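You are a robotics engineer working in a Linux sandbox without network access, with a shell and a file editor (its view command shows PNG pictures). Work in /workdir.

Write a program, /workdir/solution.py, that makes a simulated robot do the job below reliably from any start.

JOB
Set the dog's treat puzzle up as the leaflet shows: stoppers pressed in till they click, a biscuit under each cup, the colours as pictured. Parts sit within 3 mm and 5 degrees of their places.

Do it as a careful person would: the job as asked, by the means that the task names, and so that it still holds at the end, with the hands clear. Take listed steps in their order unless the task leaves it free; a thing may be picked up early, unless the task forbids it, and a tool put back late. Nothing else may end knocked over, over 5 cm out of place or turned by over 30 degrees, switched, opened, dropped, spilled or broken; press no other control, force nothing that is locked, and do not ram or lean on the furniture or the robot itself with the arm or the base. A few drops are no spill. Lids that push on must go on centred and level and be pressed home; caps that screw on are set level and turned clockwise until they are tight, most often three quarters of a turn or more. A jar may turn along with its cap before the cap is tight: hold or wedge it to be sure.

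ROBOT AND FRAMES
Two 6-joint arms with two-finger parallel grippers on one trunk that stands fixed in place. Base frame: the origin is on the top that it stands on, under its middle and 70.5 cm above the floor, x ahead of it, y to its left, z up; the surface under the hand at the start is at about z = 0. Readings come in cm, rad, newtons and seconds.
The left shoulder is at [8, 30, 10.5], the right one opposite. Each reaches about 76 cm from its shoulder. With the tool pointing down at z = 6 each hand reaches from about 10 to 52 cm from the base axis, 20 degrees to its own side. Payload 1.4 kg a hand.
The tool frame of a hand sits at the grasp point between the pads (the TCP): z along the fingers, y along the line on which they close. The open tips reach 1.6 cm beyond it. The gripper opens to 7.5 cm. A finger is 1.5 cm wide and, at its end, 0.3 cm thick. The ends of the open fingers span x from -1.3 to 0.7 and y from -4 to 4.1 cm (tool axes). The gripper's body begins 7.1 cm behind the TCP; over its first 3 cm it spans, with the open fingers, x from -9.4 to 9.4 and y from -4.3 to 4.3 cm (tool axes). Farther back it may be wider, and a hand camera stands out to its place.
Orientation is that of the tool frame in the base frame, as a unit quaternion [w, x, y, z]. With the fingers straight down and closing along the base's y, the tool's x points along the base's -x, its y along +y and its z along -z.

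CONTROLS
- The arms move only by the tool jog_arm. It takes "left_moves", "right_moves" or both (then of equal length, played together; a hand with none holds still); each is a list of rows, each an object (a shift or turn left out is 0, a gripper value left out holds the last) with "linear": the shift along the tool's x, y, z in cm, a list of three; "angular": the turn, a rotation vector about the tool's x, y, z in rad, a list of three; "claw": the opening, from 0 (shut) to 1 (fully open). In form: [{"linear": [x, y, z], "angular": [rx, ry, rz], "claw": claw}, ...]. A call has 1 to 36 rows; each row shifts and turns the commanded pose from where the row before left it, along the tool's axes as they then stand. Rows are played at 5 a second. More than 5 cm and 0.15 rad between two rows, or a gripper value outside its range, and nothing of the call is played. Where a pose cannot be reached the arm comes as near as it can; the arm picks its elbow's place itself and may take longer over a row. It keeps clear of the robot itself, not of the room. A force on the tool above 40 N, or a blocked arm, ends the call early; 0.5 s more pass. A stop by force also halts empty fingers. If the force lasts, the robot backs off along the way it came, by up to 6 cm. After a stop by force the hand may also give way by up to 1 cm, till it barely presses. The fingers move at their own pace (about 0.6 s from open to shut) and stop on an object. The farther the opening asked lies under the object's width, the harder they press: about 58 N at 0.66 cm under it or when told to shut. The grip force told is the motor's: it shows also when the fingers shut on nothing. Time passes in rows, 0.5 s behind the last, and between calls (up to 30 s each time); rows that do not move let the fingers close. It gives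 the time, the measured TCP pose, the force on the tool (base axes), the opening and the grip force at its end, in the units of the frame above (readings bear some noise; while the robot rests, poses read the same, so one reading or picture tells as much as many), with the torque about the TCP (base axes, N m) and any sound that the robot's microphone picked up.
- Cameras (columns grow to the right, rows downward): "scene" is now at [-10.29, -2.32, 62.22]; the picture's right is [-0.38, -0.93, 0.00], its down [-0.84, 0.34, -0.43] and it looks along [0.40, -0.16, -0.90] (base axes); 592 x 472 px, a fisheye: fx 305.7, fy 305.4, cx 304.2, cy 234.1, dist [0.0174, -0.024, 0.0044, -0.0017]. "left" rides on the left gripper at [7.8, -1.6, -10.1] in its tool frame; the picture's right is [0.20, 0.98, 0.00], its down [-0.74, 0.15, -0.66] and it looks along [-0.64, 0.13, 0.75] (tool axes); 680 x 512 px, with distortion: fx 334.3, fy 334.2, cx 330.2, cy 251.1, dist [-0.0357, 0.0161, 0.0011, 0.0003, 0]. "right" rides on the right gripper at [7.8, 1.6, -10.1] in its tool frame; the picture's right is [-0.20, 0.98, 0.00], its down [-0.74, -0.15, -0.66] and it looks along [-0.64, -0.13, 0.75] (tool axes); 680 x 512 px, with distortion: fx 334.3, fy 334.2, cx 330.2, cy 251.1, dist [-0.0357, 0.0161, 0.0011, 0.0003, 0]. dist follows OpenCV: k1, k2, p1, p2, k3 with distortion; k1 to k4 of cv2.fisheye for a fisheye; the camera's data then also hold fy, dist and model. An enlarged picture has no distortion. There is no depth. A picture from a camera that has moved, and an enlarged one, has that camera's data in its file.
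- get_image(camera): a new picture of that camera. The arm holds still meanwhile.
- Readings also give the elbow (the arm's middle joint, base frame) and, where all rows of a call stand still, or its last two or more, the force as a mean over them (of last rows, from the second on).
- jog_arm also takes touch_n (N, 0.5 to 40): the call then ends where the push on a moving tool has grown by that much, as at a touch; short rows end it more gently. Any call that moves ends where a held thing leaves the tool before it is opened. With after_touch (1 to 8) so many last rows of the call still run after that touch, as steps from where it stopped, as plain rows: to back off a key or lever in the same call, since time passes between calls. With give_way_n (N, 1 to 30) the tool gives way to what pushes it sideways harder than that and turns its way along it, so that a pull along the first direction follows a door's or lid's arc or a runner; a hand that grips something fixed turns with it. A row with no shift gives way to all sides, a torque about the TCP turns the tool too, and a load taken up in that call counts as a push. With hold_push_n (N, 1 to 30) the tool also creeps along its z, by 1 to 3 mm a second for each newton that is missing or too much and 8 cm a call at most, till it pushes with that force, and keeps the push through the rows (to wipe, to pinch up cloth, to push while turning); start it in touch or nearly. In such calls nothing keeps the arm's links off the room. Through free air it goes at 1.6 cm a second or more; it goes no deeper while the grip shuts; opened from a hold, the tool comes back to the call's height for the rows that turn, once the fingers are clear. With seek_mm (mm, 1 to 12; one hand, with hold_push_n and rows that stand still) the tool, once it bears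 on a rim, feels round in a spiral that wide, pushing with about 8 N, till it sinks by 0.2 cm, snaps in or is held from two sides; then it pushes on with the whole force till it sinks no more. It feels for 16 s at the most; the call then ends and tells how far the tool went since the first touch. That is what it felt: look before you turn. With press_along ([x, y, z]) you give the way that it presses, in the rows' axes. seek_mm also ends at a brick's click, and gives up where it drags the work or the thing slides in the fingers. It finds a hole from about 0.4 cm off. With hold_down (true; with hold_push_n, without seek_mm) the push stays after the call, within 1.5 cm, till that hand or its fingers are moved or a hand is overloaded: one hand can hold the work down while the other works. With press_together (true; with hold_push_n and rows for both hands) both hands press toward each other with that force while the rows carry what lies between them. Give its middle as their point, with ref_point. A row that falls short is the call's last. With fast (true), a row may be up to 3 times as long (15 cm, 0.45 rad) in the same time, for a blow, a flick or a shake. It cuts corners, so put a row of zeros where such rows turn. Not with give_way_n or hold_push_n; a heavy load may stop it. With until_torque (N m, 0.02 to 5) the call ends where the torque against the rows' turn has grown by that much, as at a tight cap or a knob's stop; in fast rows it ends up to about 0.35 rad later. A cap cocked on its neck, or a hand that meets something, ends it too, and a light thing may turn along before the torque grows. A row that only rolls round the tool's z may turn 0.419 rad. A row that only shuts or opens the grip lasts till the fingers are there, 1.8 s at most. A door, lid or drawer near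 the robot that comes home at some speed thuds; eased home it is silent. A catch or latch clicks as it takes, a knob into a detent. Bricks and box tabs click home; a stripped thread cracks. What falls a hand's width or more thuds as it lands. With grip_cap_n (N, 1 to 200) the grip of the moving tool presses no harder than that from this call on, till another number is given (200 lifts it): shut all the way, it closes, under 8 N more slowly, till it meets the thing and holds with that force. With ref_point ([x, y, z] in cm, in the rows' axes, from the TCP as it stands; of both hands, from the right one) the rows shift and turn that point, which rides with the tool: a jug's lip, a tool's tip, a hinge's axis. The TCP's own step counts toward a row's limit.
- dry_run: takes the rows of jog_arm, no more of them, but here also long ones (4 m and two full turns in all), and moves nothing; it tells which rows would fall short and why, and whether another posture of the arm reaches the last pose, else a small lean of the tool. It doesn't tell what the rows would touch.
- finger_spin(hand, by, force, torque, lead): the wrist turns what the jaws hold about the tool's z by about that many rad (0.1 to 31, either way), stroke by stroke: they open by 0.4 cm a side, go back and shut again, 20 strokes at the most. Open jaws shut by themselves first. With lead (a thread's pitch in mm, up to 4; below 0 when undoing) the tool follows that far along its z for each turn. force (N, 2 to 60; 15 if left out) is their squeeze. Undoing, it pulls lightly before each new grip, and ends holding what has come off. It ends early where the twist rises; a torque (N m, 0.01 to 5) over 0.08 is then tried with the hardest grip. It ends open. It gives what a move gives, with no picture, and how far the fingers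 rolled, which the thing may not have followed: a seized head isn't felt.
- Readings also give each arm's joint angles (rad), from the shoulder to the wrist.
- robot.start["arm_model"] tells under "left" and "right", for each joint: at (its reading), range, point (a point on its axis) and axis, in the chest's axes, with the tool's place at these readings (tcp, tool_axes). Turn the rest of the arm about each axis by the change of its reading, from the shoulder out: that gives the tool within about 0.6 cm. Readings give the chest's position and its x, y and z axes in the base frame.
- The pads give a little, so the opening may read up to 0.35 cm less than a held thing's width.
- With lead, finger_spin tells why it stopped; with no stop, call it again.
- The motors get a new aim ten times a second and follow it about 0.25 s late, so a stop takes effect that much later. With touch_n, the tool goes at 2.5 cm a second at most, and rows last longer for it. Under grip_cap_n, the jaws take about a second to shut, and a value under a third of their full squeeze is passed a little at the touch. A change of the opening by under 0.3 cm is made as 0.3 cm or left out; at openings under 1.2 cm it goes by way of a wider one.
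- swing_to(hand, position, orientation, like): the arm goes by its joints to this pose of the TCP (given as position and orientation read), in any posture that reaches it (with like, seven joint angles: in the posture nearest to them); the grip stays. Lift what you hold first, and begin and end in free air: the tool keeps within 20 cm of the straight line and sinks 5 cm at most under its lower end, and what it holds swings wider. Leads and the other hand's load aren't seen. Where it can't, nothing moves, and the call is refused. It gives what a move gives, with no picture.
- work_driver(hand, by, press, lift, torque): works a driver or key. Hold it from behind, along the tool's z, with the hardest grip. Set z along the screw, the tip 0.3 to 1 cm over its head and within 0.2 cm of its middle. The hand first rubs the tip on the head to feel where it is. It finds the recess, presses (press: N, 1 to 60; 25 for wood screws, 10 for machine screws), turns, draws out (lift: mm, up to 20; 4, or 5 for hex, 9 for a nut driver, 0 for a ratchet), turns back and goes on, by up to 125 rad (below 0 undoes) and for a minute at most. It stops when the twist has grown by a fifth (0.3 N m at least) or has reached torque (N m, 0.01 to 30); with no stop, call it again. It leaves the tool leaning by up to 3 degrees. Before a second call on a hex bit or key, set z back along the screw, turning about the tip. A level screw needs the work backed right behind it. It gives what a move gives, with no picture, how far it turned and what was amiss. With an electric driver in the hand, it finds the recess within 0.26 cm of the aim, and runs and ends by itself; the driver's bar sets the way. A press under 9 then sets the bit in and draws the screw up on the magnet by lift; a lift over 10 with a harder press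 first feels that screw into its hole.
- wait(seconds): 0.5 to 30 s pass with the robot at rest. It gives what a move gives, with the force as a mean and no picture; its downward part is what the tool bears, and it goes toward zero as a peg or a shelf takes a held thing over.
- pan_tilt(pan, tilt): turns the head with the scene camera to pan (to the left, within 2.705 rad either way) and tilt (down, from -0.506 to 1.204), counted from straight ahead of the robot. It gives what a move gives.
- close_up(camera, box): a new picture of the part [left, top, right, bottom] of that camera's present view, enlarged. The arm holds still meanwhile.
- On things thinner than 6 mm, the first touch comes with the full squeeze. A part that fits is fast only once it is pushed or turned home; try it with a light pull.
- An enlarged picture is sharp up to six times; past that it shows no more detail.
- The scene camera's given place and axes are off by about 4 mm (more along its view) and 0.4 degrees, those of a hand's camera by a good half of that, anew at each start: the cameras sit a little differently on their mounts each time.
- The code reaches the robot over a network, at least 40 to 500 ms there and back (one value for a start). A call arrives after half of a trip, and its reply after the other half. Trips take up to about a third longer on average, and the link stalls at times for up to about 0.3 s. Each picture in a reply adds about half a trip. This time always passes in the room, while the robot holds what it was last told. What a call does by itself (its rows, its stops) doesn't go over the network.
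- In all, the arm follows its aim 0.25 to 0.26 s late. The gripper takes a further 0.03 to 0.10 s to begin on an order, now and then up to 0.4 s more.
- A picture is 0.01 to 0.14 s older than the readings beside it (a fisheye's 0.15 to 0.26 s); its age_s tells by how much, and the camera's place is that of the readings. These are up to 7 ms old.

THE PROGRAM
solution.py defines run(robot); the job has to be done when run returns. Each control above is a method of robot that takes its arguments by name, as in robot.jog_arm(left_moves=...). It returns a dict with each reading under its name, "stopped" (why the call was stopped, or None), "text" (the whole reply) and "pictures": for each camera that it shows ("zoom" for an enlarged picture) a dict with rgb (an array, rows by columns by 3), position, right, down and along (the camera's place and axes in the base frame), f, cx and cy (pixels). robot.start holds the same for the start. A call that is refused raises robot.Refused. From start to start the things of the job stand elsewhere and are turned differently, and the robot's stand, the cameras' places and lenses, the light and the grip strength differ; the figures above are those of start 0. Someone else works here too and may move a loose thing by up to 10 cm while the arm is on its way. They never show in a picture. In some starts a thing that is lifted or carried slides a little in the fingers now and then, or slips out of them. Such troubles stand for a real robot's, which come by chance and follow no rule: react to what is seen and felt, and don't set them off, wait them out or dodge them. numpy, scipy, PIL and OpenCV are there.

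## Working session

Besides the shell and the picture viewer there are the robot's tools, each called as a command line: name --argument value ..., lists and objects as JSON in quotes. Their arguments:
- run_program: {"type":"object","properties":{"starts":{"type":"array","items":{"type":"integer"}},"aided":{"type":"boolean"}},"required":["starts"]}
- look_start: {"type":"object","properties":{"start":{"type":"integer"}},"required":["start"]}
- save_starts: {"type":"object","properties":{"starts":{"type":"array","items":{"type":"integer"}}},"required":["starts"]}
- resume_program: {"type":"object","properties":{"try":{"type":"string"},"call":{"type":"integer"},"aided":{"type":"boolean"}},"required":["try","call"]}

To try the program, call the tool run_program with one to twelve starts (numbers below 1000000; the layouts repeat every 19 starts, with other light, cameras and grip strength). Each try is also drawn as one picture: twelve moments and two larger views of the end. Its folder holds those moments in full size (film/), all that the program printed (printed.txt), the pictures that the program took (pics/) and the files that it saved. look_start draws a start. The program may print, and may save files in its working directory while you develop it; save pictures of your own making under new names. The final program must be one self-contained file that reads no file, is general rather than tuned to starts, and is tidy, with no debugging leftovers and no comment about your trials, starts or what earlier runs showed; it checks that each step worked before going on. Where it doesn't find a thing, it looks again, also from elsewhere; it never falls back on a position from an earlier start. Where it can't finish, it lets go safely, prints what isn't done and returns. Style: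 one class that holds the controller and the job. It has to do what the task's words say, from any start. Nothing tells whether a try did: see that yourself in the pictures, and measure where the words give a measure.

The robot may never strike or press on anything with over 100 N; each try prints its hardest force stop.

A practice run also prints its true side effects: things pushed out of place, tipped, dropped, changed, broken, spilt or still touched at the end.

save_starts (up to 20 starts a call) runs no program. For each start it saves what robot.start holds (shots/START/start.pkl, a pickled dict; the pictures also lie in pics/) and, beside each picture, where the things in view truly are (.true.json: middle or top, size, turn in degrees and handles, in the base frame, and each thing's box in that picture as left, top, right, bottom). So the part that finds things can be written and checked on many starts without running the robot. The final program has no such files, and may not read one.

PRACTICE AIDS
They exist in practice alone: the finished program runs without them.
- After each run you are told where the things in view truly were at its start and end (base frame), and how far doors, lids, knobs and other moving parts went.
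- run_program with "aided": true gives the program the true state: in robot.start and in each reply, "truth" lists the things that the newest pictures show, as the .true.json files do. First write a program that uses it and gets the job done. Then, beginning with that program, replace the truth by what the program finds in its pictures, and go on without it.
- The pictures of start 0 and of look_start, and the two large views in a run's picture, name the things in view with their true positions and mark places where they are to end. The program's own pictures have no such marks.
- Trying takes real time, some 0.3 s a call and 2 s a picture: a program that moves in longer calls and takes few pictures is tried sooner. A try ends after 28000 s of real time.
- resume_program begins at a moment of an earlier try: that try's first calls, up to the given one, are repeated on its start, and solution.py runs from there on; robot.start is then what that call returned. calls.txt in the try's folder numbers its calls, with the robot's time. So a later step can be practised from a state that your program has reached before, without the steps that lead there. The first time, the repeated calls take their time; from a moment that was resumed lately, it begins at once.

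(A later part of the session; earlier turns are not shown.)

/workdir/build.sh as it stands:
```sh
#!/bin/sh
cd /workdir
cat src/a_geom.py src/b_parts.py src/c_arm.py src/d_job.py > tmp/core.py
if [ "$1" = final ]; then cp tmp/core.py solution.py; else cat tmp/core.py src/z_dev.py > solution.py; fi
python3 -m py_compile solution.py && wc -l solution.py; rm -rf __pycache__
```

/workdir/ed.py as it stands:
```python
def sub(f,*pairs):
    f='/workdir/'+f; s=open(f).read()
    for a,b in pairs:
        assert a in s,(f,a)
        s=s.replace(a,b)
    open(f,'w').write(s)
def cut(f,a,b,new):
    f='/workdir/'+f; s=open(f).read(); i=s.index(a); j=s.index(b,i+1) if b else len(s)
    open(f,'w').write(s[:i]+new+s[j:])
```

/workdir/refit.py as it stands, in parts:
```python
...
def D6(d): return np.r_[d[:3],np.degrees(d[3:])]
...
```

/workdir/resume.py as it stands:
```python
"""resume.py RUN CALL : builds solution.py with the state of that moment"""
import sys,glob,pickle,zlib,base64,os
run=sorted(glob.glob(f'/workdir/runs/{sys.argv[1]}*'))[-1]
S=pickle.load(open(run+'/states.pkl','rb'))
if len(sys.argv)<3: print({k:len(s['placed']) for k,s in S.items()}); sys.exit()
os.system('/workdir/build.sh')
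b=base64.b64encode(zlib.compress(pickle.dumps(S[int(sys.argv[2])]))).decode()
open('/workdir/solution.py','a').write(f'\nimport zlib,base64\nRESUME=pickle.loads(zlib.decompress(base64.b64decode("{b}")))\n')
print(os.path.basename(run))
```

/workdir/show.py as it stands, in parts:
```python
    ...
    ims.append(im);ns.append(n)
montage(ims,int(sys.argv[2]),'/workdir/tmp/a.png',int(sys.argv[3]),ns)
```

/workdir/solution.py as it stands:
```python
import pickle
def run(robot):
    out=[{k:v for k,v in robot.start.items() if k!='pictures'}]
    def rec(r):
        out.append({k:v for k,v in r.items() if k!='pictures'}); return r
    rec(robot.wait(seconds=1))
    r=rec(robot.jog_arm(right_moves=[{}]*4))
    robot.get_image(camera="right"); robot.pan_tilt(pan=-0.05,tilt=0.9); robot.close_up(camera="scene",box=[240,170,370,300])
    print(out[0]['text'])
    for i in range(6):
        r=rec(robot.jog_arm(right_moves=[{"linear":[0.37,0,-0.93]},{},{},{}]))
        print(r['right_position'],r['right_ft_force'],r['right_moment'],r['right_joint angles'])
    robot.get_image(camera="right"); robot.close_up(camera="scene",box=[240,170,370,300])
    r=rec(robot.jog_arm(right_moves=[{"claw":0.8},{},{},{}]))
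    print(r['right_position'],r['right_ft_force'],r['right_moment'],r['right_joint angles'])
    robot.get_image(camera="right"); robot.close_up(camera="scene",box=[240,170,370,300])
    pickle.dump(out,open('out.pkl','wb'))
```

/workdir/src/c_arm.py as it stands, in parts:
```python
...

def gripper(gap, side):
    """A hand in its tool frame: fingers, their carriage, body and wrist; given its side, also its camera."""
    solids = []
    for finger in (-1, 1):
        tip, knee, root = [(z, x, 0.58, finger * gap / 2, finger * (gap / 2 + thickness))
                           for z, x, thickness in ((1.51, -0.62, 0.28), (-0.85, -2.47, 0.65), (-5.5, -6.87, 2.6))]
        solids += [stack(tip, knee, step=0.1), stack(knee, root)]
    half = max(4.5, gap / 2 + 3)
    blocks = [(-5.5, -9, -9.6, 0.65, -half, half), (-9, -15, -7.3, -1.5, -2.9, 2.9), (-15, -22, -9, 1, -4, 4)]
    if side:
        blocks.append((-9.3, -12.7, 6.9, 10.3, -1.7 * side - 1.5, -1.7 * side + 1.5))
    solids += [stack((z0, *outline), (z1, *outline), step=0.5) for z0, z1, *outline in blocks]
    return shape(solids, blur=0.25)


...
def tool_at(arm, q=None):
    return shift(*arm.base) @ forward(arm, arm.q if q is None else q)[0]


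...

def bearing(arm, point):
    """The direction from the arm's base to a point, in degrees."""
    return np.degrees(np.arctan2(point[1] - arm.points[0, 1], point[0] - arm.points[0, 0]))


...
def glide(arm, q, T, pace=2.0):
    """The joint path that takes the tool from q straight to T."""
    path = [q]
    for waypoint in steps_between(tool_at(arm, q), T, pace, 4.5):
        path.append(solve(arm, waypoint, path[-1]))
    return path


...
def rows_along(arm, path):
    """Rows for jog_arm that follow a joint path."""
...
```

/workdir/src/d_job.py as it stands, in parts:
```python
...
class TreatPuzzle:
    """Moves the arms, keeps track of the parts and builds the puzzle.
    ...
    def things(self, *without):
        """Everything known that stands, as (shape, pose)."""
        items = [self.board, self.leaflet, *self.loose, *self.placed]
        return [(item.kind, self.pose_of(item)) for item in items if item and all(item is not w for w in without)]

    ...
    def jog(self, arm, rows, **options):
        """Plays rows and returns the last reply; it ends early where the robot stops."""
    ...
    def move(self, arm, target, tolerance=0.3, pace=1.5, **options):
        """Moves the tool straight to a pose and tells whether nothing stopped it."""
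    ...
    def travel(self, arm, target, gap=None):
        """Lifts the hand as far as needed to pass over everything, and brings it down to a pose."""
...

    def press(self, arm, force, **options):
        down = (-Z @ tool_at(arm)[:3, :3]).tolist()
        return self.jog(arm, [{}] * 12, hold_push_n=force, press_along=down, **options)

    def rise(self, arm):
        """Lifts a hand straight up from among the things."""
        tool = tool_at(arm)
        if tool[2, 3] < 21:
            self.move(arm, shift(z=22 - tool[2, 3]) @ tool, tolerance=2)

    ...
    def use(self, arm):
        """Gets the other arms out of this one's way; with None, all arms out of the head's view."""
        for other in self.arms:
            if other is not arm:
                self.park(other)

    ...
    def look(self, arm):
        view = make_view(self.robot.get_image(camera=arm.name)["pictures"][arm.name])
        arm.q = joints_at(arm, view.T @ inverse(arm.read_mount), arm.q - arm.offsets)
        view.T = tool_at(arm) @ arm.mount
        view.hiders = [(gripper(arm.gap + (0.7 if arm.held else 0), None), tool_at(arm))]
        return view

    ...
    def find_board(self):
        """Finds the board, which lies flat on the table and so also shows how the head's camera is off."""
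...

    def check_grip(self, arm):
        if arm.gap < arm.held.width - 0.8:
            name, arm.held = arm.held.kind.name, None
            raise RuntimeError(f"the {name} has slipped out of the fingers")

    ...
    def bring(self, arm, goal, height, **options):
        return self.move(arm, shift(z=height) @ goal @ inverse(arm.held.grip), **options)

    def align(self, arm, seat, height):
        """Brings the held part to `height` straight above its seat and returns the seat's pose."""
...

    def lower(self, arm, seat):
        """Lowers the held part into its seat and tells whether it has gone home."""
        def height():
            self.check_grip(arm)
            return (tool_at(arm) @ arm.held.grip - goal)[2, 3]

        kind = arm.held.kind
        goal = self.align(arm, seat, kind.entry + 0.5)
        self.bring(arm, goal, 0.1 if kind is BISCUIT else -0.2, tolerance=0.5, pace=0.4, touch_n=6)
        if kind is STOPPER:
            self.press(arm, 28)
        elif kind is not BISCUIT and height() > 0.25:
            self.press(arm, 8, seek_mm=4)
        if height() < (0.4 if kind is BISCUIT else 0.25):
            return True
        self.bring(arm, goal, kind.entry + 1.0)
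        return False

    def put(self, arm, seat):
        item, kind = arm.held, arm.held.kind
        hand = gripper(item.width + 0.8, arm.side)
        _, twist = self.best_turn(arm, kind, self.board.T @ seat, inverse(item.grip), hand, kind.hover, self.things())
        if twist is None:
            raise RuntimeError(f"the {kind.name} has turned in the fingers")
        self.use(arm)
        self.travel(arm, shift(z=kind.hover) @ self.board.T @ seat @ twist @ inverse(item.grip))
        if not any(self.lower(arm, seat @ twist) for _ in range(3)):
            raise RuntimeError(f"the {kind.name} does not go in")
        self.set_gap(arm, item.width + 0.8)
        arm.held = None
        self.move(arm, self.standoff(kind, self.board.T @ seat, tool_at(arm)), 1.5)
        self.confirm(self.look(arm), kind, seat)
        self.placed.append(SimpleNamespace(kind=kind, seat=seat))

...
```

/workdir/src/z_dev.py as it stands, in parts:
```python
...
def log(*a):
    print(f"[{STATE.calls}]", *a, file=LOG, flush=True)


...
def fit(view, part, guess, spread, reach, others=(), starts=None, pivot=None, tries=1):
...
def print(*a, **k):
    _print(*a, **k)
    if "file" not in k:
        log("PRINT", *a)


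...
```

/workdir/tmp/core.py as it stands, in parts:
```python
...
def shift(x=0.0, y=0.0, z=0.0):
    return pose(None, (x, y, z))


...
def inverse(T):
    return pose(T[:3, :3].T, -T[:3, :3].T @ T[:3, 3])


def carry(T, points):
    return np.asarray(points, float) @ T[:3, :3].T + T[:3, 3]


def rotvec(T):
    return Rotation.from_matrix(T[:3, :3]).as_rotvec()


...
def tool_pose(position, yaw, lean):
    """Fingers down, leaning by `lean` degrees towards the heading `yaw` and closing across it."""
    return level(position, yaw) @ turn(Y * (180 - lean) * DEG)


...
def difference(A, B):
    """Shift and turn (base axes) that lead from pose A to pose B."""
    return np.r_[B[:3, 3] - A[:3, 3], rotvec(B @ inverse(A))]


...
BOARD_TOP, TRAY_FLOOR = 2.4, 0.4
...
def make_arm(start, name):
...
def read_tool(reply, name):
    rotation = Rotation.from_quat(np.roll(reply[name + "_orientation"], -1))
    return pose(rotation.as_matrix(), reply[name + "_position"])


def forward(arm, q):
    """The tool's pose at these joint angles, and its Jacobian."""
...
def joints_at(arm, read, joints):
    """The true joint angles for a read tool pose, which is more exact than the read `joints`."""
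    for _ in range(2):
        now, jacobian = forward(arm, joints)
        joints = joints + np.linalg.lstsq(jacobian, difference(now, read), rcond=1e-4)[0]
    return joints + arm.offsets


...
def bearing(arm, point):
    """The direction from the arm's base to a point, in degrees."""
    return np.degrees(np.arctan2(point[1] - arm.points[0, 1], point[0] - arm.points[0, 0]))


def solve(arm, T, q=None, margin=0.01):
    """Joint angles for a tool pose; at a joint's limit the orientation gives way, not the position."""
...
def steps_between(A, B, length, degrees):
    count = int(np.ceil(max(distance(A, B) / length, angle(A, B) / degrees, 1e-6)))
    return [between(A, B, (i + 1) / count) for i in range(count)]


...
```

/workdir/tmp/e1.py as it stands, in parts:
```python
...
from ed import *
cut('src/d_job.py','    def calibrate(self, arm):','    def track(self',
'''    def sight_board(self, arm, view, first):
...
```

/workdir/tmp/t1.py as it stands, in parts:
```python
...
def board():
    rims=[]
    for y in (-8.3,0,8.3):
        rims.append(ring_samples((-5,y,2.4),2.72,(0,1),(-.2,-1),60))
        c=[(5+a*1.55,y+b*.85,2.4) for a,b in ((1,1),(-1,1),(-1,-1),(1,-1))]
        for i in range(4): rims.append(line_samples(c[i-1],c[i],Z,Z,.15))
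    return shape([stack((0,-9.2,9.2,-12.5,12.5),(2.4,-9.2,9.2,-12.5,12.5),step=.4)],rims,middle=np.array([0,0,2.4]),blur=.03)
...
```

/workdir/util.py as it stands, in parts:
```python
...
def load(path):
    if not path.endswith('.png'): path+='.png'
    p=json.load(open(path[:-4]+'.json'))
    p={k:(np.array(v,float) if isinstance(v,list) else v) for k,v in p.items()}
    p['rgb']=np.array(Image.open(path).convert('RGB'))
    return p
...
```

```bash
cd /workdir && ./build.sh final && cat >> solution.py <<'EOF'

import pickle
def run(robot):
    job=TreatPuzzle(robot)
    for arm in job.arms: job.rise(arm)
    job.find_board()
    out={}
    rng=np.random.default_rng(0)
    for arm in job.arms:
        job.use(arm)
        p=carry(job.board.T,(0,4.15*arm.side,BOARD_TOP))
        T=tool_pose(p+[0,0,6],bearing(arm,p)+10,25)
        job.travel(arm,T,0.0)
        job.move(arm,shift(z=-7)@T,touch_n=4)
        rec=[]
        r=job.jog(arm,[{},{},{}]); rec.append((np.eye(4),r))
        q0=arm.q.copy(); T0,J=forward(arm,q0); cmd=T0
        K=np.array([80,80,80,12,12,12.])
        for i in range(16):
            F=np.array([*rng.uniform(-3,3,2),-min(6+4*i,rng.uniform(14,26))]) if i<15 else np.array([0,0,5.])
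            tau=J.T@np.r_[F/100,0,0,0]+np.r_[0,0,0,0,rng.uniform(-.1,.1),rng.uniform(-.2,.2)]
            new=forward(arm,q0+tau/K)[0]
            ps=[cmd]+steps_between(cmd,new,1.2,3)
            rows=[{"linear":(inverse(a)@b)[:3,3].tolist(),"angular":rotvec(inverse(a)@b).tolist()} for a,b in zip(ps,ps[1:])]
            r=job.jog(arm,rows+[{}]*6); cmd=new
            rec.append((inverse(T0)@cmd,r))
            if r['stopped']: print('stopped',r['stopped']); break
        out[arm.name]=rec
        job.rise(arm)
    out['start']={k:v for k,v in robot.start.items()}
    pickle.dump(out,open('out.pkl','wb'))
EOF
```

```text
1236 solution.py
```

run_program --starts '[1,2]'

```text
start 1: the program ran to its end; ended at 144 s after 50 calls; force stops 0; side effects: none; picture: runs/018_start1/film.png
truly, at the start (base frame, cm): puzzle board middle [28.3, -8.1, 1.2], turned -94.0 degrees; puzzle upright middle [36.3, -34.8, 7.6], turned -88.0 degrees; puzzle upright middle [36.4, -42.4, 7.6], turned -89.0 degrees; puzzle upright middle [36.6, -49.9, 7.6], turned -89.0 degrees; treat bottle middle [26.3, -36.3, 4.7], turned -89.0 degrees; dog biscuit middle [26.2, 35.1, 1.3], turned -91.0 degrees; hiding cup middle [37.5, 26.0, 3.3], turned -91.0 degrees; dog biscuit middle [26.1, 28.9, 1.3], turned -91.0 degrees; hiding cup middle [37.4, 17.7, 3.3], turned -91.0 degrees; dog biscuit middle [26.0, 22.7, 1.3], turned -91.0 degrees; hiding cup middle [37.7, 34.3, 3.3], turned -91.0 degrees; bottle stopper middle [24.2, 15.1, 1.4], turned -91.0 degrees; bottle stopper middle [31.4, 12.5, 1.4], turned -91.0 degrees; treat tray middle [31.5, 23.5, 0.6], turned -91.0 degrees; treat puzzle leaflet middle [54.0, 18.0, 13.3], turned -90.0 degrees; upright tray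 middle [31.2, -42.5, 1.0], turned -89.0 degrees
truly, at the end (base frame, cm): puzzle board middle [28.3, -8.1, 1.2], turned -94.0 degrees; puzzle upright middle [36.3, -34.8, 7.6], turned -88.0 degrees; puzzle upright middle [36.4, -42.4, 7.6], turned -89.0 degrees; puzzle upright middle [36.6, -49.9, 7.6], turned -89.0 degrees; treat bottle middle [26.3, -36.3, 4.7], turned -89.0 degrees; treat bottle middle [26.6, -48.8, 4.7], turned -89.0 degrees; dog biscuit middle [26.2, 35.1, 1.3], turned -91.0 degrees; hiding cup middle [37.5, 26.0, 3.3], turned -91.0 degrees; dog biscuit middle [26.1, 28.9, 1.3], turned -91.0 degrees; hiding cup middle [37.4, 17.7, 3.3], turned -91.0 degrees; dog biscuit middle [26.0, 22.7, 1.3], turned -91.0 degrees; hiding cup middle [37.7, 34.3, 3.3], turned -91.0 degrees; bottle stopper middle [24.2, 15.1, 1.4], turned -91.0 degrees; bottle stopper middle [31.4, 12.5, 1.4], turned -91.0 degrees; upright tray middle [31.2, -42.5, 1.0], turned -89.0 degrees; treat puzzle leaflet middle [54.0, 18.0, 13.3], turned -90.0 degrees
truly, parts that move: coffee mill crank turns from 0 (shut) to 360 (open) degrees: 0 at the start, 0 to 0 on the way, 0 at the end; coffee mill drawer slides from 0 (shut) to 75 (open) mm: 0 at the start, 0 to 0 on the way, 0 at the end

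start 2: the program ran to its end; ended at 151 s after 50 calls; force stops 0; side effects: none; picture: runs/018_start2/film.png
truly, at the start (base frame, cm): puzzle board middle [28.3, -14.4, 1.2], turned -90.0 degrees; puzzle upright middle [36.1, -41.1, 7.6], turned -91.0 degrees; puzzle upright middle [36.0, -48.6, 7.6], turned -91.0 degrees; puzzle upright middle [35.9, -56.1, 7.6], turned -91.0 degrees; treat bottle middle [26.1, -42.3, 4.7], turned -91.0 degrees; treat bottle middle [25.9, -54.7, 4.7], turned -91.0 degrees; dog biscuit middle [24.0, 29.2, 1.3], turned -87.0 degrees; hiding cup middle [36.0, 20.9, 3.3], turned -87.0 degrees; dog biscuit middle [24.4, 23.0, 1.3], turned -87.0 degrees; hiding cup middle [36.5, 12.6, 3.3], turned -87.0 degrees; dog biscuit middle [24.8, 16.8, 1.3], turned -87.0 degrees; hiding cup middle [35.5, 29.2, 3.3], turned -87.0 degrees; bottle stopper middle [23.5, 9.1, 1.4], turned -87.0 degrees; bottle stopper middle [30.9, 7.1, 1.4], turned -87.0 degrees; upright tray middle [30.8, -48.5, 1.0], turned -91.0 degrees; treat tray middle [30.2, 18.1, 0.6], turned -87.0 degrees
truly, at the end (base frame, cm): puzzle board middle [28.3, -14.4, 1.2], turned -90.0 degrees; puzzle upright middle [36.1, -41.1, 7.6], turned -91.0 degrees; puzzle upright middle [36.0, -48.6, 7.6], turned -91.0 degrees; puzzle upright middle [35.9, -56.1, 7.6], turned -91.0 degrees; treat bottle middle [26.1, -42.3, 4.7], turned -91.0 degrees; treat bottle middle [25.9, -54.7, 4.7], turned -91.0 degrees; dog biscuit middle [24.0, 29.2, 1.3], turned -87.0 degrees; hiding cup middle [36.0, 20.9, 3.3], turned -87.0 degrees; dog biscuit middle [24.4, 23.0, 1.3], turned -87.0 degrees; hiding cup middle [36.5, 12.6, 3.3], turned -87.0 degrees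; dog biscuit middle [24.8, 16.8, 1.3], turned -87.0 degrees; hiding cup middle [35.5, 29.2, 3.3], turned -87.0 degrees; bottle stopper middle [23.5, 9.1, 1.4], turned -87.0 degrees; bottle stopper middle [30.9, 7.1, 1.4], turned -87.0 degrees; upright tray middle [30.8, -48.5, 1.0], turned -91.0 degrees; treat tray middle [30.2, 18.1, 0.6], turned -87.0 degrees
```

```bash
cd /workdir && cat > tmp/k2.py <<'EOF'
import sys; sys.path.insert(0,'/workdir')
from refit import *
from scipy.optimize import least_squares
np.set_printoptions(precision=3)
for run in '018_start1','018_start2':
  out=pickle.load(open(f'runs/{run}/out.pkl','rb'))
  for name in 'left','right':
    arm=C.make_arm(out['start'],name)
    D=[]
    for rel,r in out[name]:
        q=C.joints_at(arm,C.read_tool(r,name),np.array(r[name+'_joint angles'])[arm.moving])
        T,J=C.forward(arm,q)
        D.append((rel,q,J,np.r_[r[name+'_mean force'],r[name+'_moment']],T))
    def res(x):
        K=x[:6]; T0=C.forward(arm,D[0][1]+x[6:12])[0]; o=[]
        for rel,q,J,W,T in D:
            qc=C.solve(arm,T0@rel,q)
            tau=K*(q-qc)
            Wp=np.linalg.solve(J.T,tau); Wp[:3]*=100
            o.append((Wp-W)/[.15,.15,.15,.02,.02,.02])
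        return np.ravel(o)
    s=least_squares(res,np.r_[80,80,80,12,12,12,np.zeros(6)],x_scale=np.r_[[10]*3,[1]*3,[.01]*6],diff_step=None,jac='3-point')
    print(run,name,'K',s.x[:6].round(1),'dq0',s.x[6:],'rms',np.sqrt((s.fun.reshape(-1,6)**2).mean(0)).round(1))
    if run[-1]=='1':
        for rel,q,J,W,T in D: print('   ',W.round(2),D6(C.difference(D[0][4],T)).round(2))
EOF
python3 tmp/k2.py
```

```text
018_start1 left K [64.5 74.6 46.3  5.6  8.4  1.4] dq0 [ 0.     0.018  0.021  0.079 -0.001  0.016] rms [3.7 6.2 6.6 9.9 7.9 2.2]
    [ 0.19  0.1   0.31 -0.02  0.01  0.  ] [0. 0. 0. 0. 0. 0.]
    [-1.1   1.94  5.62 -0.04 -0.05  0.  ] [-0.04  0.06 -0.08  0.32  0.26  0.16]
    [-1.47 -0.25 10.34  0.01 -0.01 -0.02] [ 0.15  0.23 -0.1   0.53  0.08  0.6 ]
    [-2.04  4.03 13.32 -0.03 -0.01  0.  ] [-0.14  0.06 -0.13  0.34  0.37  0.26]
    [ 1.04 -0.75 17.8  -0.05 -0.06  0.  ] [-0.22  0.37 -0.25  1.1   0.54  0.03]
    [ 1.38  3.86 21.47 -0.04 -0.06  0.01] [-0.3   0.25 -0.28  0.92  0.62 -0.12]
    [ 0.18 -0.7  23.28 -0.1  -0.07 -0.02] [-0.22  0.78 -0.88  2.19  0.89  0.39]
    [-1.    1.35 15.39 -0.01  0.01 -0.02] [-0.04  0.19 -0.17  0.73  0.08  0.26]
    [ 0.02  1.31 23.55 -0.01 -0.07  0.02] [-0.38  0.53 -0.56  1.74  0.78 -0.08]
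    [-1.07  1.87 20.52 -0.05  0.03 -0.03] [-0.14  0.2  -0.24  0.8   0.27 -0.24]
    [-1.79  2.55 20.9   0.   -0.01  0.04] [-0.01  0.25 -0.2   0.67  0.23  0.22]
    [-2.    2.48 23.05 -0.01  0.01  0.02] [-0.07  0.33 -0.39  0.9   0.23 -0.22]
    [ 0.97  1.56 22.11 -0.05 -0.1  -0.01] [-0.39  0.48 -0.51  1.5   0.83 -0.65]
    [-0.44  2.9  14.96 -0.02 -0.04 -0.01] [-0.17  0.1  -0.18  0.48  0.26 -0.55]
    [-1.47  2.18 23.51 -0.02 -0.04  0.04] [-0.22  0.39 -0.52  1.31  0.42 -0.51]
    [-1.07 -0.47 18.65 -0.08  0.   -0.01] [ 0.03  0.52 -0.26  1.38 -0.09 -0.09]
    [-0.26  0.03 -0.39 -0.03  0.    0.  ] [ 0.55 -0.82  1.14 -2.   -1.34  0.15]
018_start1 right K [62.8 80.8 55.   5.7  7.8  5.6] dq0 [0.003 0.006 0.006 0.049 0.003 0.006] rms [5.6 5.2 5.5 7.6 7.6 1.4]
    [-0.19 -0.15 -0.06 -0.01  0.02  0.  ] [0. 0. 0. 0. 0. 0.]
    [-0.1  -0.98  1.31  0.02  0.02  0.01] [ 0.51  0.45 -0.02  0.61 -1.01 -0.09]
    [ 0.77 -0.2   6.22  0.03 -0.04  0.01] [ 0.51  0.3  -0.1   0.33 -0.86 -0.26]
    [-0.92  1.88 10.06  0.08 -0.03  0.04] [ 0.74  0.04 -0.12 -0.29 -1.31 -1.22]
    [ 2.96 -2.4  15.24  0.07 -0.07 -0.01] [ 0.39  0.01 -0.23 -0.58 -0.88 -0.23]
    [-2.92 -2.27 17.19  0.04 -0.09 -0.02] [ 0.58  0.09 -0.28 -0.36 -1.21  0.05]
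    [-1.48 -2.25 13.93  0.03 -0.06  0.01] [ 0.52  0.23 -0.15 -0.13 -1.25  0.24]
    [-1.79  1.66 17.98  0.14 -0.09  0.01] [ 0.64 -0.22 -0.41 -1.03 -1.36 -0.12]
    [-0.39  1.67 17.23  0.13 -0.12  0.01] [ 0.59 -0.29 -0.47 -1.06 -1.02 -1.22]
    [ 2.44 -2.18 11.4   0.03 -0.09 -0.01] [ 0.38  0.09 -0.19 -0.05 -0.91 -0.22]
    [-1.71 -0.93 13.47  0.06 -0.05  0.01] [ 0.64  0.12 -0.13 -0.04 -1.22 -0.8 ]
    [ 1.51  1.15 14.29  0.12 -0.11  0.  ] [ 0.52 -0.11 -0.22 -0.53 -1.08 -0.63]
    [-1.8  -1.22 14.18  0.06 -0.1   0.02] [ 0.62  0.11 -0.15 -0.09 -1.12 -0.79]
    [-0.75 -2.49 15.48  0.02 -0.04 -0.01] [ 0.49  0.22 -0.15 -0.09 -1.03 -0.4 ]
    [-1.1   1.37 14.85  0.07 -0.05 -0.01] [ 0.65 -0.11 -0.17 -0.72 -1.31 -0.44]
    [-0.79 -0.69 19.8   0.09 -0.06  0.01] [ 0.54 -0.12 -0.41 -0.93 -0.92 -0.29]
    [-0.03 -0.06 -0.58  0.    0.01  0.  ] [ 0.7   0.77  0.92  1.68 -1.68 -0.05]
018_start2 left K [54.6 68.3 49.3  4.5  6.3 -0.1] dq0 [ 0.001  0.019  0.018  0.032  0.    -0.027] rms [ 5.9 10.9  9.8 15.7  9.9  1.8]
018_start2 right K [53.5 66.1 54.9  6.8  6.9  6.9] dq0 [-0.     0.015  0.018  0.059  0.001 -0.004] rms [ 7.8  5.1  9.7  6.9 14.1  2.4]
```

```bash
cd /workdir && cat > tmp/k3.py <<'EOF'
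import sys; sys.path.insert(0,'/workdir')
from refit import *
import matplotlib; matplotlib.use('Agg'); import matplotlib.pyplot as plt
np.set_printoptions(precision=3)
fig,ax=plt.subplots(4,6,figsize=(20,12)); row=0
for run in '018_start1','018_start2':
  out=pickle.load(open(f'runs/{run}/out.pkl','rb'))
  for name in 'left','right':
    arm=C.make_arm(out['start'],name)
    D=[]
    for rel,r in out[name]:
        q=C.joints_at(arm,C.read_tool(r,name),np.array(r[name+'_joint angles'])[arm.moving])
        T,J=C.forward(arm,q)
        D.append((rel,q,J,np.r_[np.array(r[name+'_mean force'])/100,r[name+'_moment']],T))
    dq=np.array([q-C.solve(arm,D[0][4]@rel,q) for rel,q,J,W,T in D]); tau=np.array([J.T@W for rel,q,J,W,T in D])
    for j in range(6):
        ax[row,j].plot(dq[:,j],tau[:,j],'o-',lw=.3); ax[row,j].set_title(f'{run} {name} j{j+1} K={np.polyfit(dq[:,j],tau[:,j],1)[0]:.1f}')
    row+=1
plt.tight_layout(); plt.savefig('tmp/a.png',dpi=80)
EOF
python3 tmp/k3.py
```

```text
Traceback (most recent call last):
  File "/workdir/tmp/k3.py", line 3, in <module>
    import matplotlib; matplotlib.use('Agg'); import matplotlib.pyplot as plt
    ^^^^^^^^^^^^^^^^^
ModuleNotFoundError: No module named 'matplotlib'
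```

View /workdir/tmp/a.png

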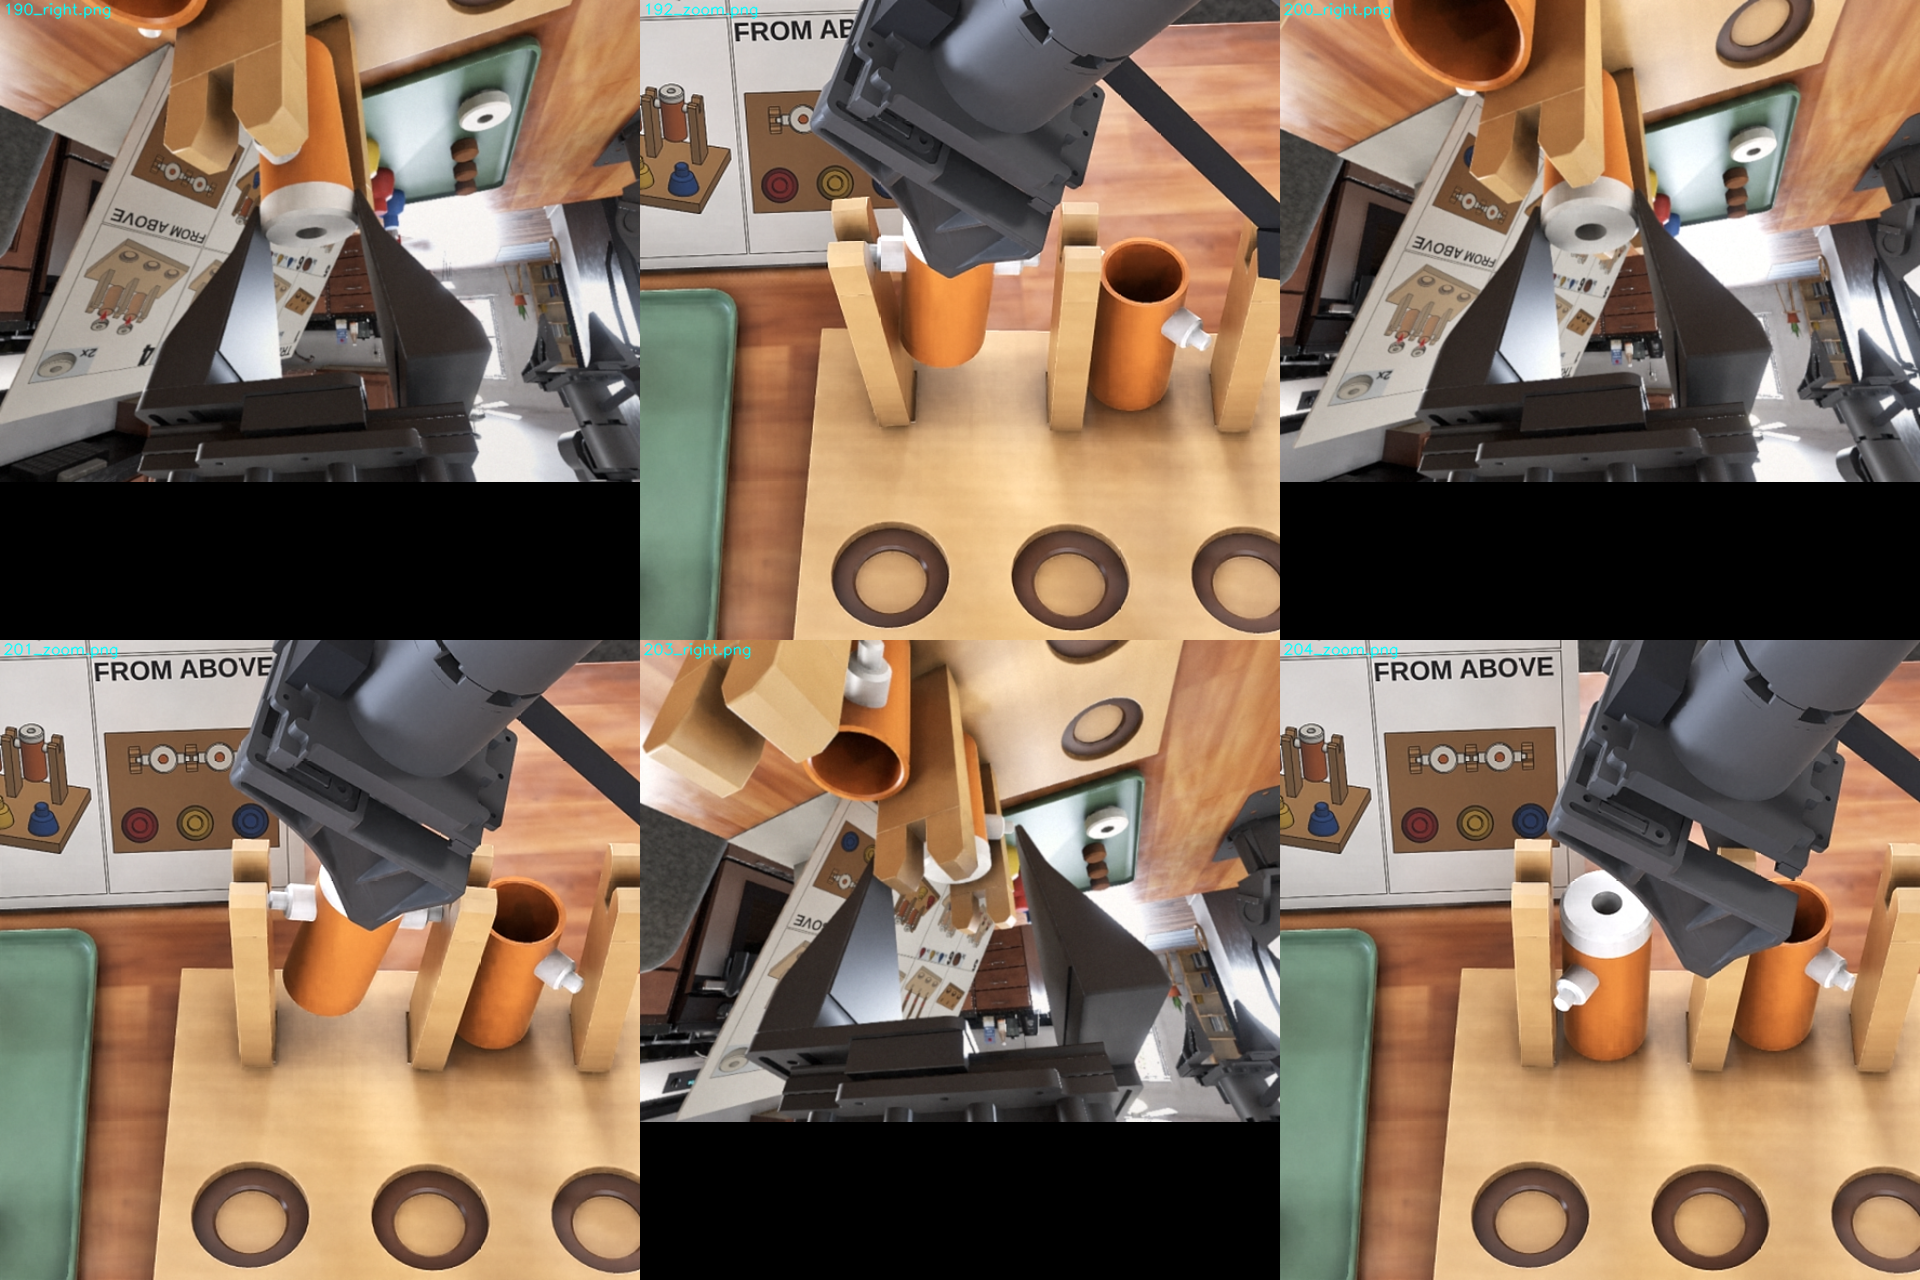

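```bash
cd /workdir && cat > tmp/k3.py <<'EOF'
import sys; sys.path.insert(0,'/workdir')
from refit import *
np.set_printoptions(precision=3)
for run in '018_start1','018_start2':
  out=pickle.load(open(f'runs/{run}/out.pkl','rb'))
  for name in 'left','right':
    arm=C.make_arm(out['start'],name)
    D=[]
    for rel,r in out[name]:
        q=C.joints_at(arm,C.read_tool(r,name),np.array(r[name+'_joint angles'])[arm.moving])
        T,J=C.forward(arm,q)
        D.append((rel,q,J,np.r_[np.array(r[name+'_mean force'])/100,r[name+'_moment']],T))
    dq=np.array([q-C.solve(arm,D[0][4]@rel,q) for rel,q,J,W,T in D]); tau=np.array([J.T@W for rel,q,J,W,T in D])
    print(run,name,D[0][1])
    for sl in slice(0,None),slice(2,-1):
        P=[np.polyfit(dq[sl,j],tau[sl,j],1) for j in range(6)]
        print('  K',np.array(P)[:,0],'b',np.array(P)[:,1],'rms',np.array([np.std(tau[sl,j]-np.polyval(P[j],dq[sl,j])) for j in range(6)]))
    if run[-1]=='1' and name=='left':
        for a,b in zip(dq,tau): print('   ',a,b)
EOF
python3 tmp/k3.py
```

```text
018_start1 left [0.977 0.331 1.803 0.572 1.654 0.17 ]
  K [73.97  74.474 74.323  9.077 10.395  5.796] b [-0.123 -0.518  0.182 -0.001  0.025 -0.015] rms [0.096 0.187 0.194 0.108 0.059 0.043]
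  K [73.907 73.876 71.955  9.371 10.142  6.243] b [-0.145 -0.584 -0.006  0.03   0.04  -0.02 ] rms [0.087 0.127 0.164 0.113 0.057 0.044]
    [0. 0. 0. 0. 0. 0.] [-0.087 -0.132 -0.112 -0.036  0.02   0.   ]
    [-0.001 -0.024 -0.02   0.008  0.013 -0.009] [-0.084 -2.081 -1.039  0.127  0.085 -0.03 ]
    [ 0.008 -0.043 -0.038 -0.027 -0.023 -0.002] [ 0.566 -3.945 -2.892 -0.47  -0.151  0.025]
    [ 0.001 -0.061 -0.041  0.005  0.017 -0.004] [-0.253 -4.862 -2.589  0.233  0.172 -0.058]
    [-0.001 -0.085 -0.08  -0.133  0.02   0.003] [-0.17  -6.969 -5.723 -1.375  0.203 -0.019]
    [-0.016 -0.101 -0.081 -0.094  0.058 -0.017] [-1.354 -8.123 -5.647 -0.721  0.71  -0.165]
    [ 0.003 -0.112 -0.101 -0.171  0.003  0.001] [ 0.123 -9.002 -7.086 -1.503  0.122 -0.01 ]
    [ 0.004 -0.07  -0.056 -0.048  0.004  0.003] [ 0.038 -5.815 -4.058 -0.516  0.078 -0.03 ]
    [-0.002 -0.111 -0.092 -0.118  0.024  0.   ] [-0.327 -8.927 -6.585 -1.067  0.343 -0.054]
    [ 0.    -0.096 -0.075 -0.078  0.019 -0.002] [-0.048 -7.765 -5.443 -0.719  0.102 -0.036]
    [ 0.003 -0.097 -0.071 -0.05   0.008 -0.009] [-0.04  -7.834 -5.241 -0.503  0.158  0.002]
    [ 0.001 -0.111 -0.078 -0.078  0.015 -0.001] [ 0.065 -8.625 -5.825 -0.597  0.111 -0.001]
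    [-0.008 -0.108 -0.088 -0.123  0.041 -0.001] [-0.666 -8.461 -6.338 -1.134  0.461 -0.112]
    [-0.006 -0.069 -0.051 -0.05   0.025 -0.007] [-0.514 -5.619 -3.662 -0.306  0.317 -0.094]
    [ 0.    -0.113 -0.082 -0.081  0.02   0.001] [-0.058 -8.841 -6.122 -0.745  0.2   -0.003]
    [ 0.009 -0.092 -0.077 -0.12  -0.015 -0.001] [ 0.471 -7.191 -5.523 -1.09  -0.086  0.046]
    [ 0.     0.015 -0.004  0.016 -0.    -0.001] [ 0.082  0.139  0.149  0.043 -0.05   0.017]
018_start1 right [ 0.66  -0.084  2.305  0.486  1.489 -0.18 ]
  K [76.343 80.598 70.996  9.039 10.614  6.811] b [-0.176 -0.115  0.309  0.039 -0.043 -0.028] rms [0.136 0.205 0.154 0.109 0.045 0.044]
  K [77.412 81.402 73.159 10.297 10.653  6.979] b [-0.168 -0.082  0.449  0.181 -0.053 -0.03 ] rms [0.127 0.173 0.157 0.1   0.036 0.047]
018_start2 left [1.066 0.517 1.523 0.664 1.653 0.169]
  K [76.768 77.88  79.699  9.808  9.442  6.135] b [ 0.016 -0.145  0.083  0.159 -0.092  0.006] rms [0.137 0.199 0.343 0.131 0.065 0.045]
  K [76.469 76.891 88.326 10.386  9.972  6.058] b [ 0.034 -0.259  0.692  0.226 -0.117  0.008] rms [0.138 0.21  0.261 0.133 0.059 0.05 ]
018_start2 right [ 0.46  -0.26   2.36   0.61   1.49  -0.179]
  K [65.522 76.012 81.948 11.75   9.005  6.928] b [ 0.049 -0.292  0.21  -0.1    0.016  0.036] rms [0.134 0.291 0.207 0.108 0.069 0.052]
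  K [64.589 87.708 81.688 11.288  9.013  6.867] b [ 0.064  0.223  0.193 -0.142  0.015  0.039] rms [0.144 0.178 0.201 0.108 0.073 0.055]
```

```bash
cd /workdir && cat > tmp/e2.py <<'EOF'
import sys; sys.path.insert(0,'/workdir')
from ed import *
cut('src/d_job.py','    def press(self, arm, force','    def rise(self','')
sub('src/c_arm.py',('def bearing(arm, point):','''def yielding(arm, q, point):
    """How far the soft joints have to be aimed past q for each newton that a point is to push straight down."""
    tool, jacobian = forward(arm, q)
    lever = point - arm.base - tool[:3, 3]
    return jacobian.T @ np.r_[-Z, np.cross(lever, -Z)] / STIFFNESS


def bearing(arm, point):'''),
('def gripper(gap, side):','''STIFFNESS = np.array([7800, 7800, 7800, 1000, 1000, 900])  # N cm per rad


def gripper(gap, side):'''))
cut('src/d_job.py','    def lower(self, arm, seat):','    def put(self',
'''    def height(self, arm, goal):
        self.check_grip(arm)
        return (tool_at(arm) @ arm.held.grip - goal)[2, 3]

    def press(self, arm, goal):
        """Presses the held stopper ever harder till it clicks, and takes the push off again.

        The uprights lean over under the least sideways force, so the push has to be truly vertical.
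        """
        path = glide(arm, arm.q, shift(z=0.15) @ goal @ inverse(arm.held.grip), 0.4)
        rest, step, force = path[-1], yielding(arm, path[-1], goal[:3, 3]), 0
        reply = self.jog(arm, rows_along(arm, path))
        while "heard" not in reply and not reply["stopped"] and force < 32:
            reply = self.jog(arm, rows_along(arm, [rest + step * (force + more) for more in range(5)]))
            force += 4
            self.watch(arm, goal, force)
        self.jog(arm, rows_along(arm, [rest + step * less for less in range(force, -1, -2)]) + [{}])
        self.watch(arm, goal, 0)
        return "heard" in reply

    def lower(self, arm, seat):
        """Lowers the held part into its seat and tells whether it has gone home."""
        kind = arm.held.kind
        goal = self.align(arm, seat, kind.entry + 0.5)
        if kind is STOPPER:
            home = self.press(arm, goal)
        else:
            self.bring(arm, goal, 0.1 if kind is BISCUIT else -0.2, tolerance=0.5, pace=0.4, touch_n=6)
            home = self.height(arm, goal) < (0.4 if kind is BISCUIT else 0.25)
        if not home:
            self.bring(arm, goal, kind.entry + 1.0)
        return home

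''')
sub('src/z_dev.py',('    def check_grip(self, arm):','''    def watch(self, arm, goal, force):
        log("WATCH", force, "read", D6(difference(goal, tool_at(arm) @ arm.held.grip)))
        view = self.look(arm)
        held = tool_at(arm) @ arm.held.grip
        ups = [i for i in self.placed if i.kind is UPRIGHT]
        r = fit(view, BOARD, self.board.T, (0.5, 0.5, 0.5, 1, 1, 1), 0.8, self.things(self.board) + [(STOPPER, held)], tries=3, pivot=inverse(self.board.T) @ held)
        log("WATCH", force, "seen", D6(difference(goal, self.board.T @ inverse(r.T) @ held)), r.share)

    def check_grip(self, arm):'''))
EOF
python3 tmp/e2.py && python3 resume.py 016 139
```

```text
1408 solution.py
016_start1
```

resume_program --try "016_start1" --call 139

```text
start 1: the program ran to its end; ended at 495 s after 94 calls; force stops 0; side effects: tp biscuit2 is still touched; picture: runs/019_start1/film.png
truly, at the start (base frame, cm): puzzle board middle [28.3, -8.1, 1.2], turned -94.0 degrees; puzzle upright middle [36.3, -34.8, 7.6], turned -88.0 degrees; puzzle upright middle [36.4, -42.4, 7.6], turned -89.0 degrees; puzzle upright middle [36.6, -49.9, 7.6], turned -89.0 degrees; treat bottle middle [26.3, -36.3, 4.7], turned -89.0 degrees; dog biscuit middle [26.2, 35.1, 1.3], turned -91.0 degrees; hiding cup middle [37.5, 26.0, 3.3], turned -91.0 degrees; dog biscuit middle [26.1, 28.9, 1.3], turned -91.0 degrees; hiding cup middle [37.4, 17.7, 3.3], turned -91.0 degrees; dog biscuit middle [26.0, 22.7, 1.3], turned -91.0 degrees; hiding cup middle [37.7, 34.3, 3.3], turned -91.0 degrees; bottle stopper middle [24.2, 15.1, 1.4], turned -91.0 degrees; bottle stopper middle [31.4, 12.5, 1.4], turned -91.0 degrees; treat tray middle [31.5, 23.5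, 0.6], turned -91.0 degrees; treat puzzle leaflet middle [54.0, 18.0, 13.3], turned -90.0 degrees; upright tray middle [31.2, -42.5, 1.0], turned -89.0 degrees
truly, at the end (base frame, cm): puzzle board middle [28.3, -8.1, 1.2], turned -94.0 degrees; puzzle upright middle [33.8, -0.1, 8.0], turned -94.0 degrees; puzzle upright middle [33.2, -8.4, 8.0], turned -93.0 degrees; puzzle upright middle [32.7, -16.7, 8.0], turned -93.0 degrees; treat bottle middle [33.6, -4.2, 10.8], turned 86.0 degrees; treat bottle middle [33.0, -12.5, 10.8], turned 87.0 degrees; dog biscuit middle [26.2, 35.1, 1.3], turned -91.0 degrees; hiding cup middle [37.5, 26.0, 3.3], turned -91.0 degrees; dog biscuit middle [26.1, 28.9, 1.3], turned -91.0 degrees; hiding cup middle [37.4, 17.7, 3.3], turned -91.0 degrees; dog biscuit middle [13.7, 51.7, 21.0], turned -6.0 degrees; hiding cup middle [37.7, 34.3, 3.3], turned -91.0 degrees; bottle stopper middle [33.0, -12.5, 15.3], turned -79.0 degrees; bottle stopper middle [33.6, -4.2, 15.3], turned -78.0 degrees; coffee mill drawer middle [26.8, -72.0, 3.2], slid to 0.0 (shut 0.0, open 7.5); coffee mill middle [29.0, -72.0, 8.3], turned -90.0 degrees
truly, parts that move: coffee mill crank turns from 0 (shut) to 360 (open) degrees: 0 at the start, 0 to 0 on the way, 0 at the end; coffee mill drawer slides from 0 (shut) to 75 (open) mm: 0 at the start, 0 to 0 on the way, 0 at the end
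Setback: the biscuit has turned in the fingers
Setback: the biscuit has turned in the fingers
Setback: the biscuit has turned in the fingers
 ~~~~~~~~~~~~~~^^^^^^^^^^^^
  File "solution.py", line 1230, in fit_in
    raise RuntimeError(f"the {kind.name} could not be put in its place")
RuntimeError: the biscuit could not be put in its place

calls 233 real 321 s, cpu 74 s
```

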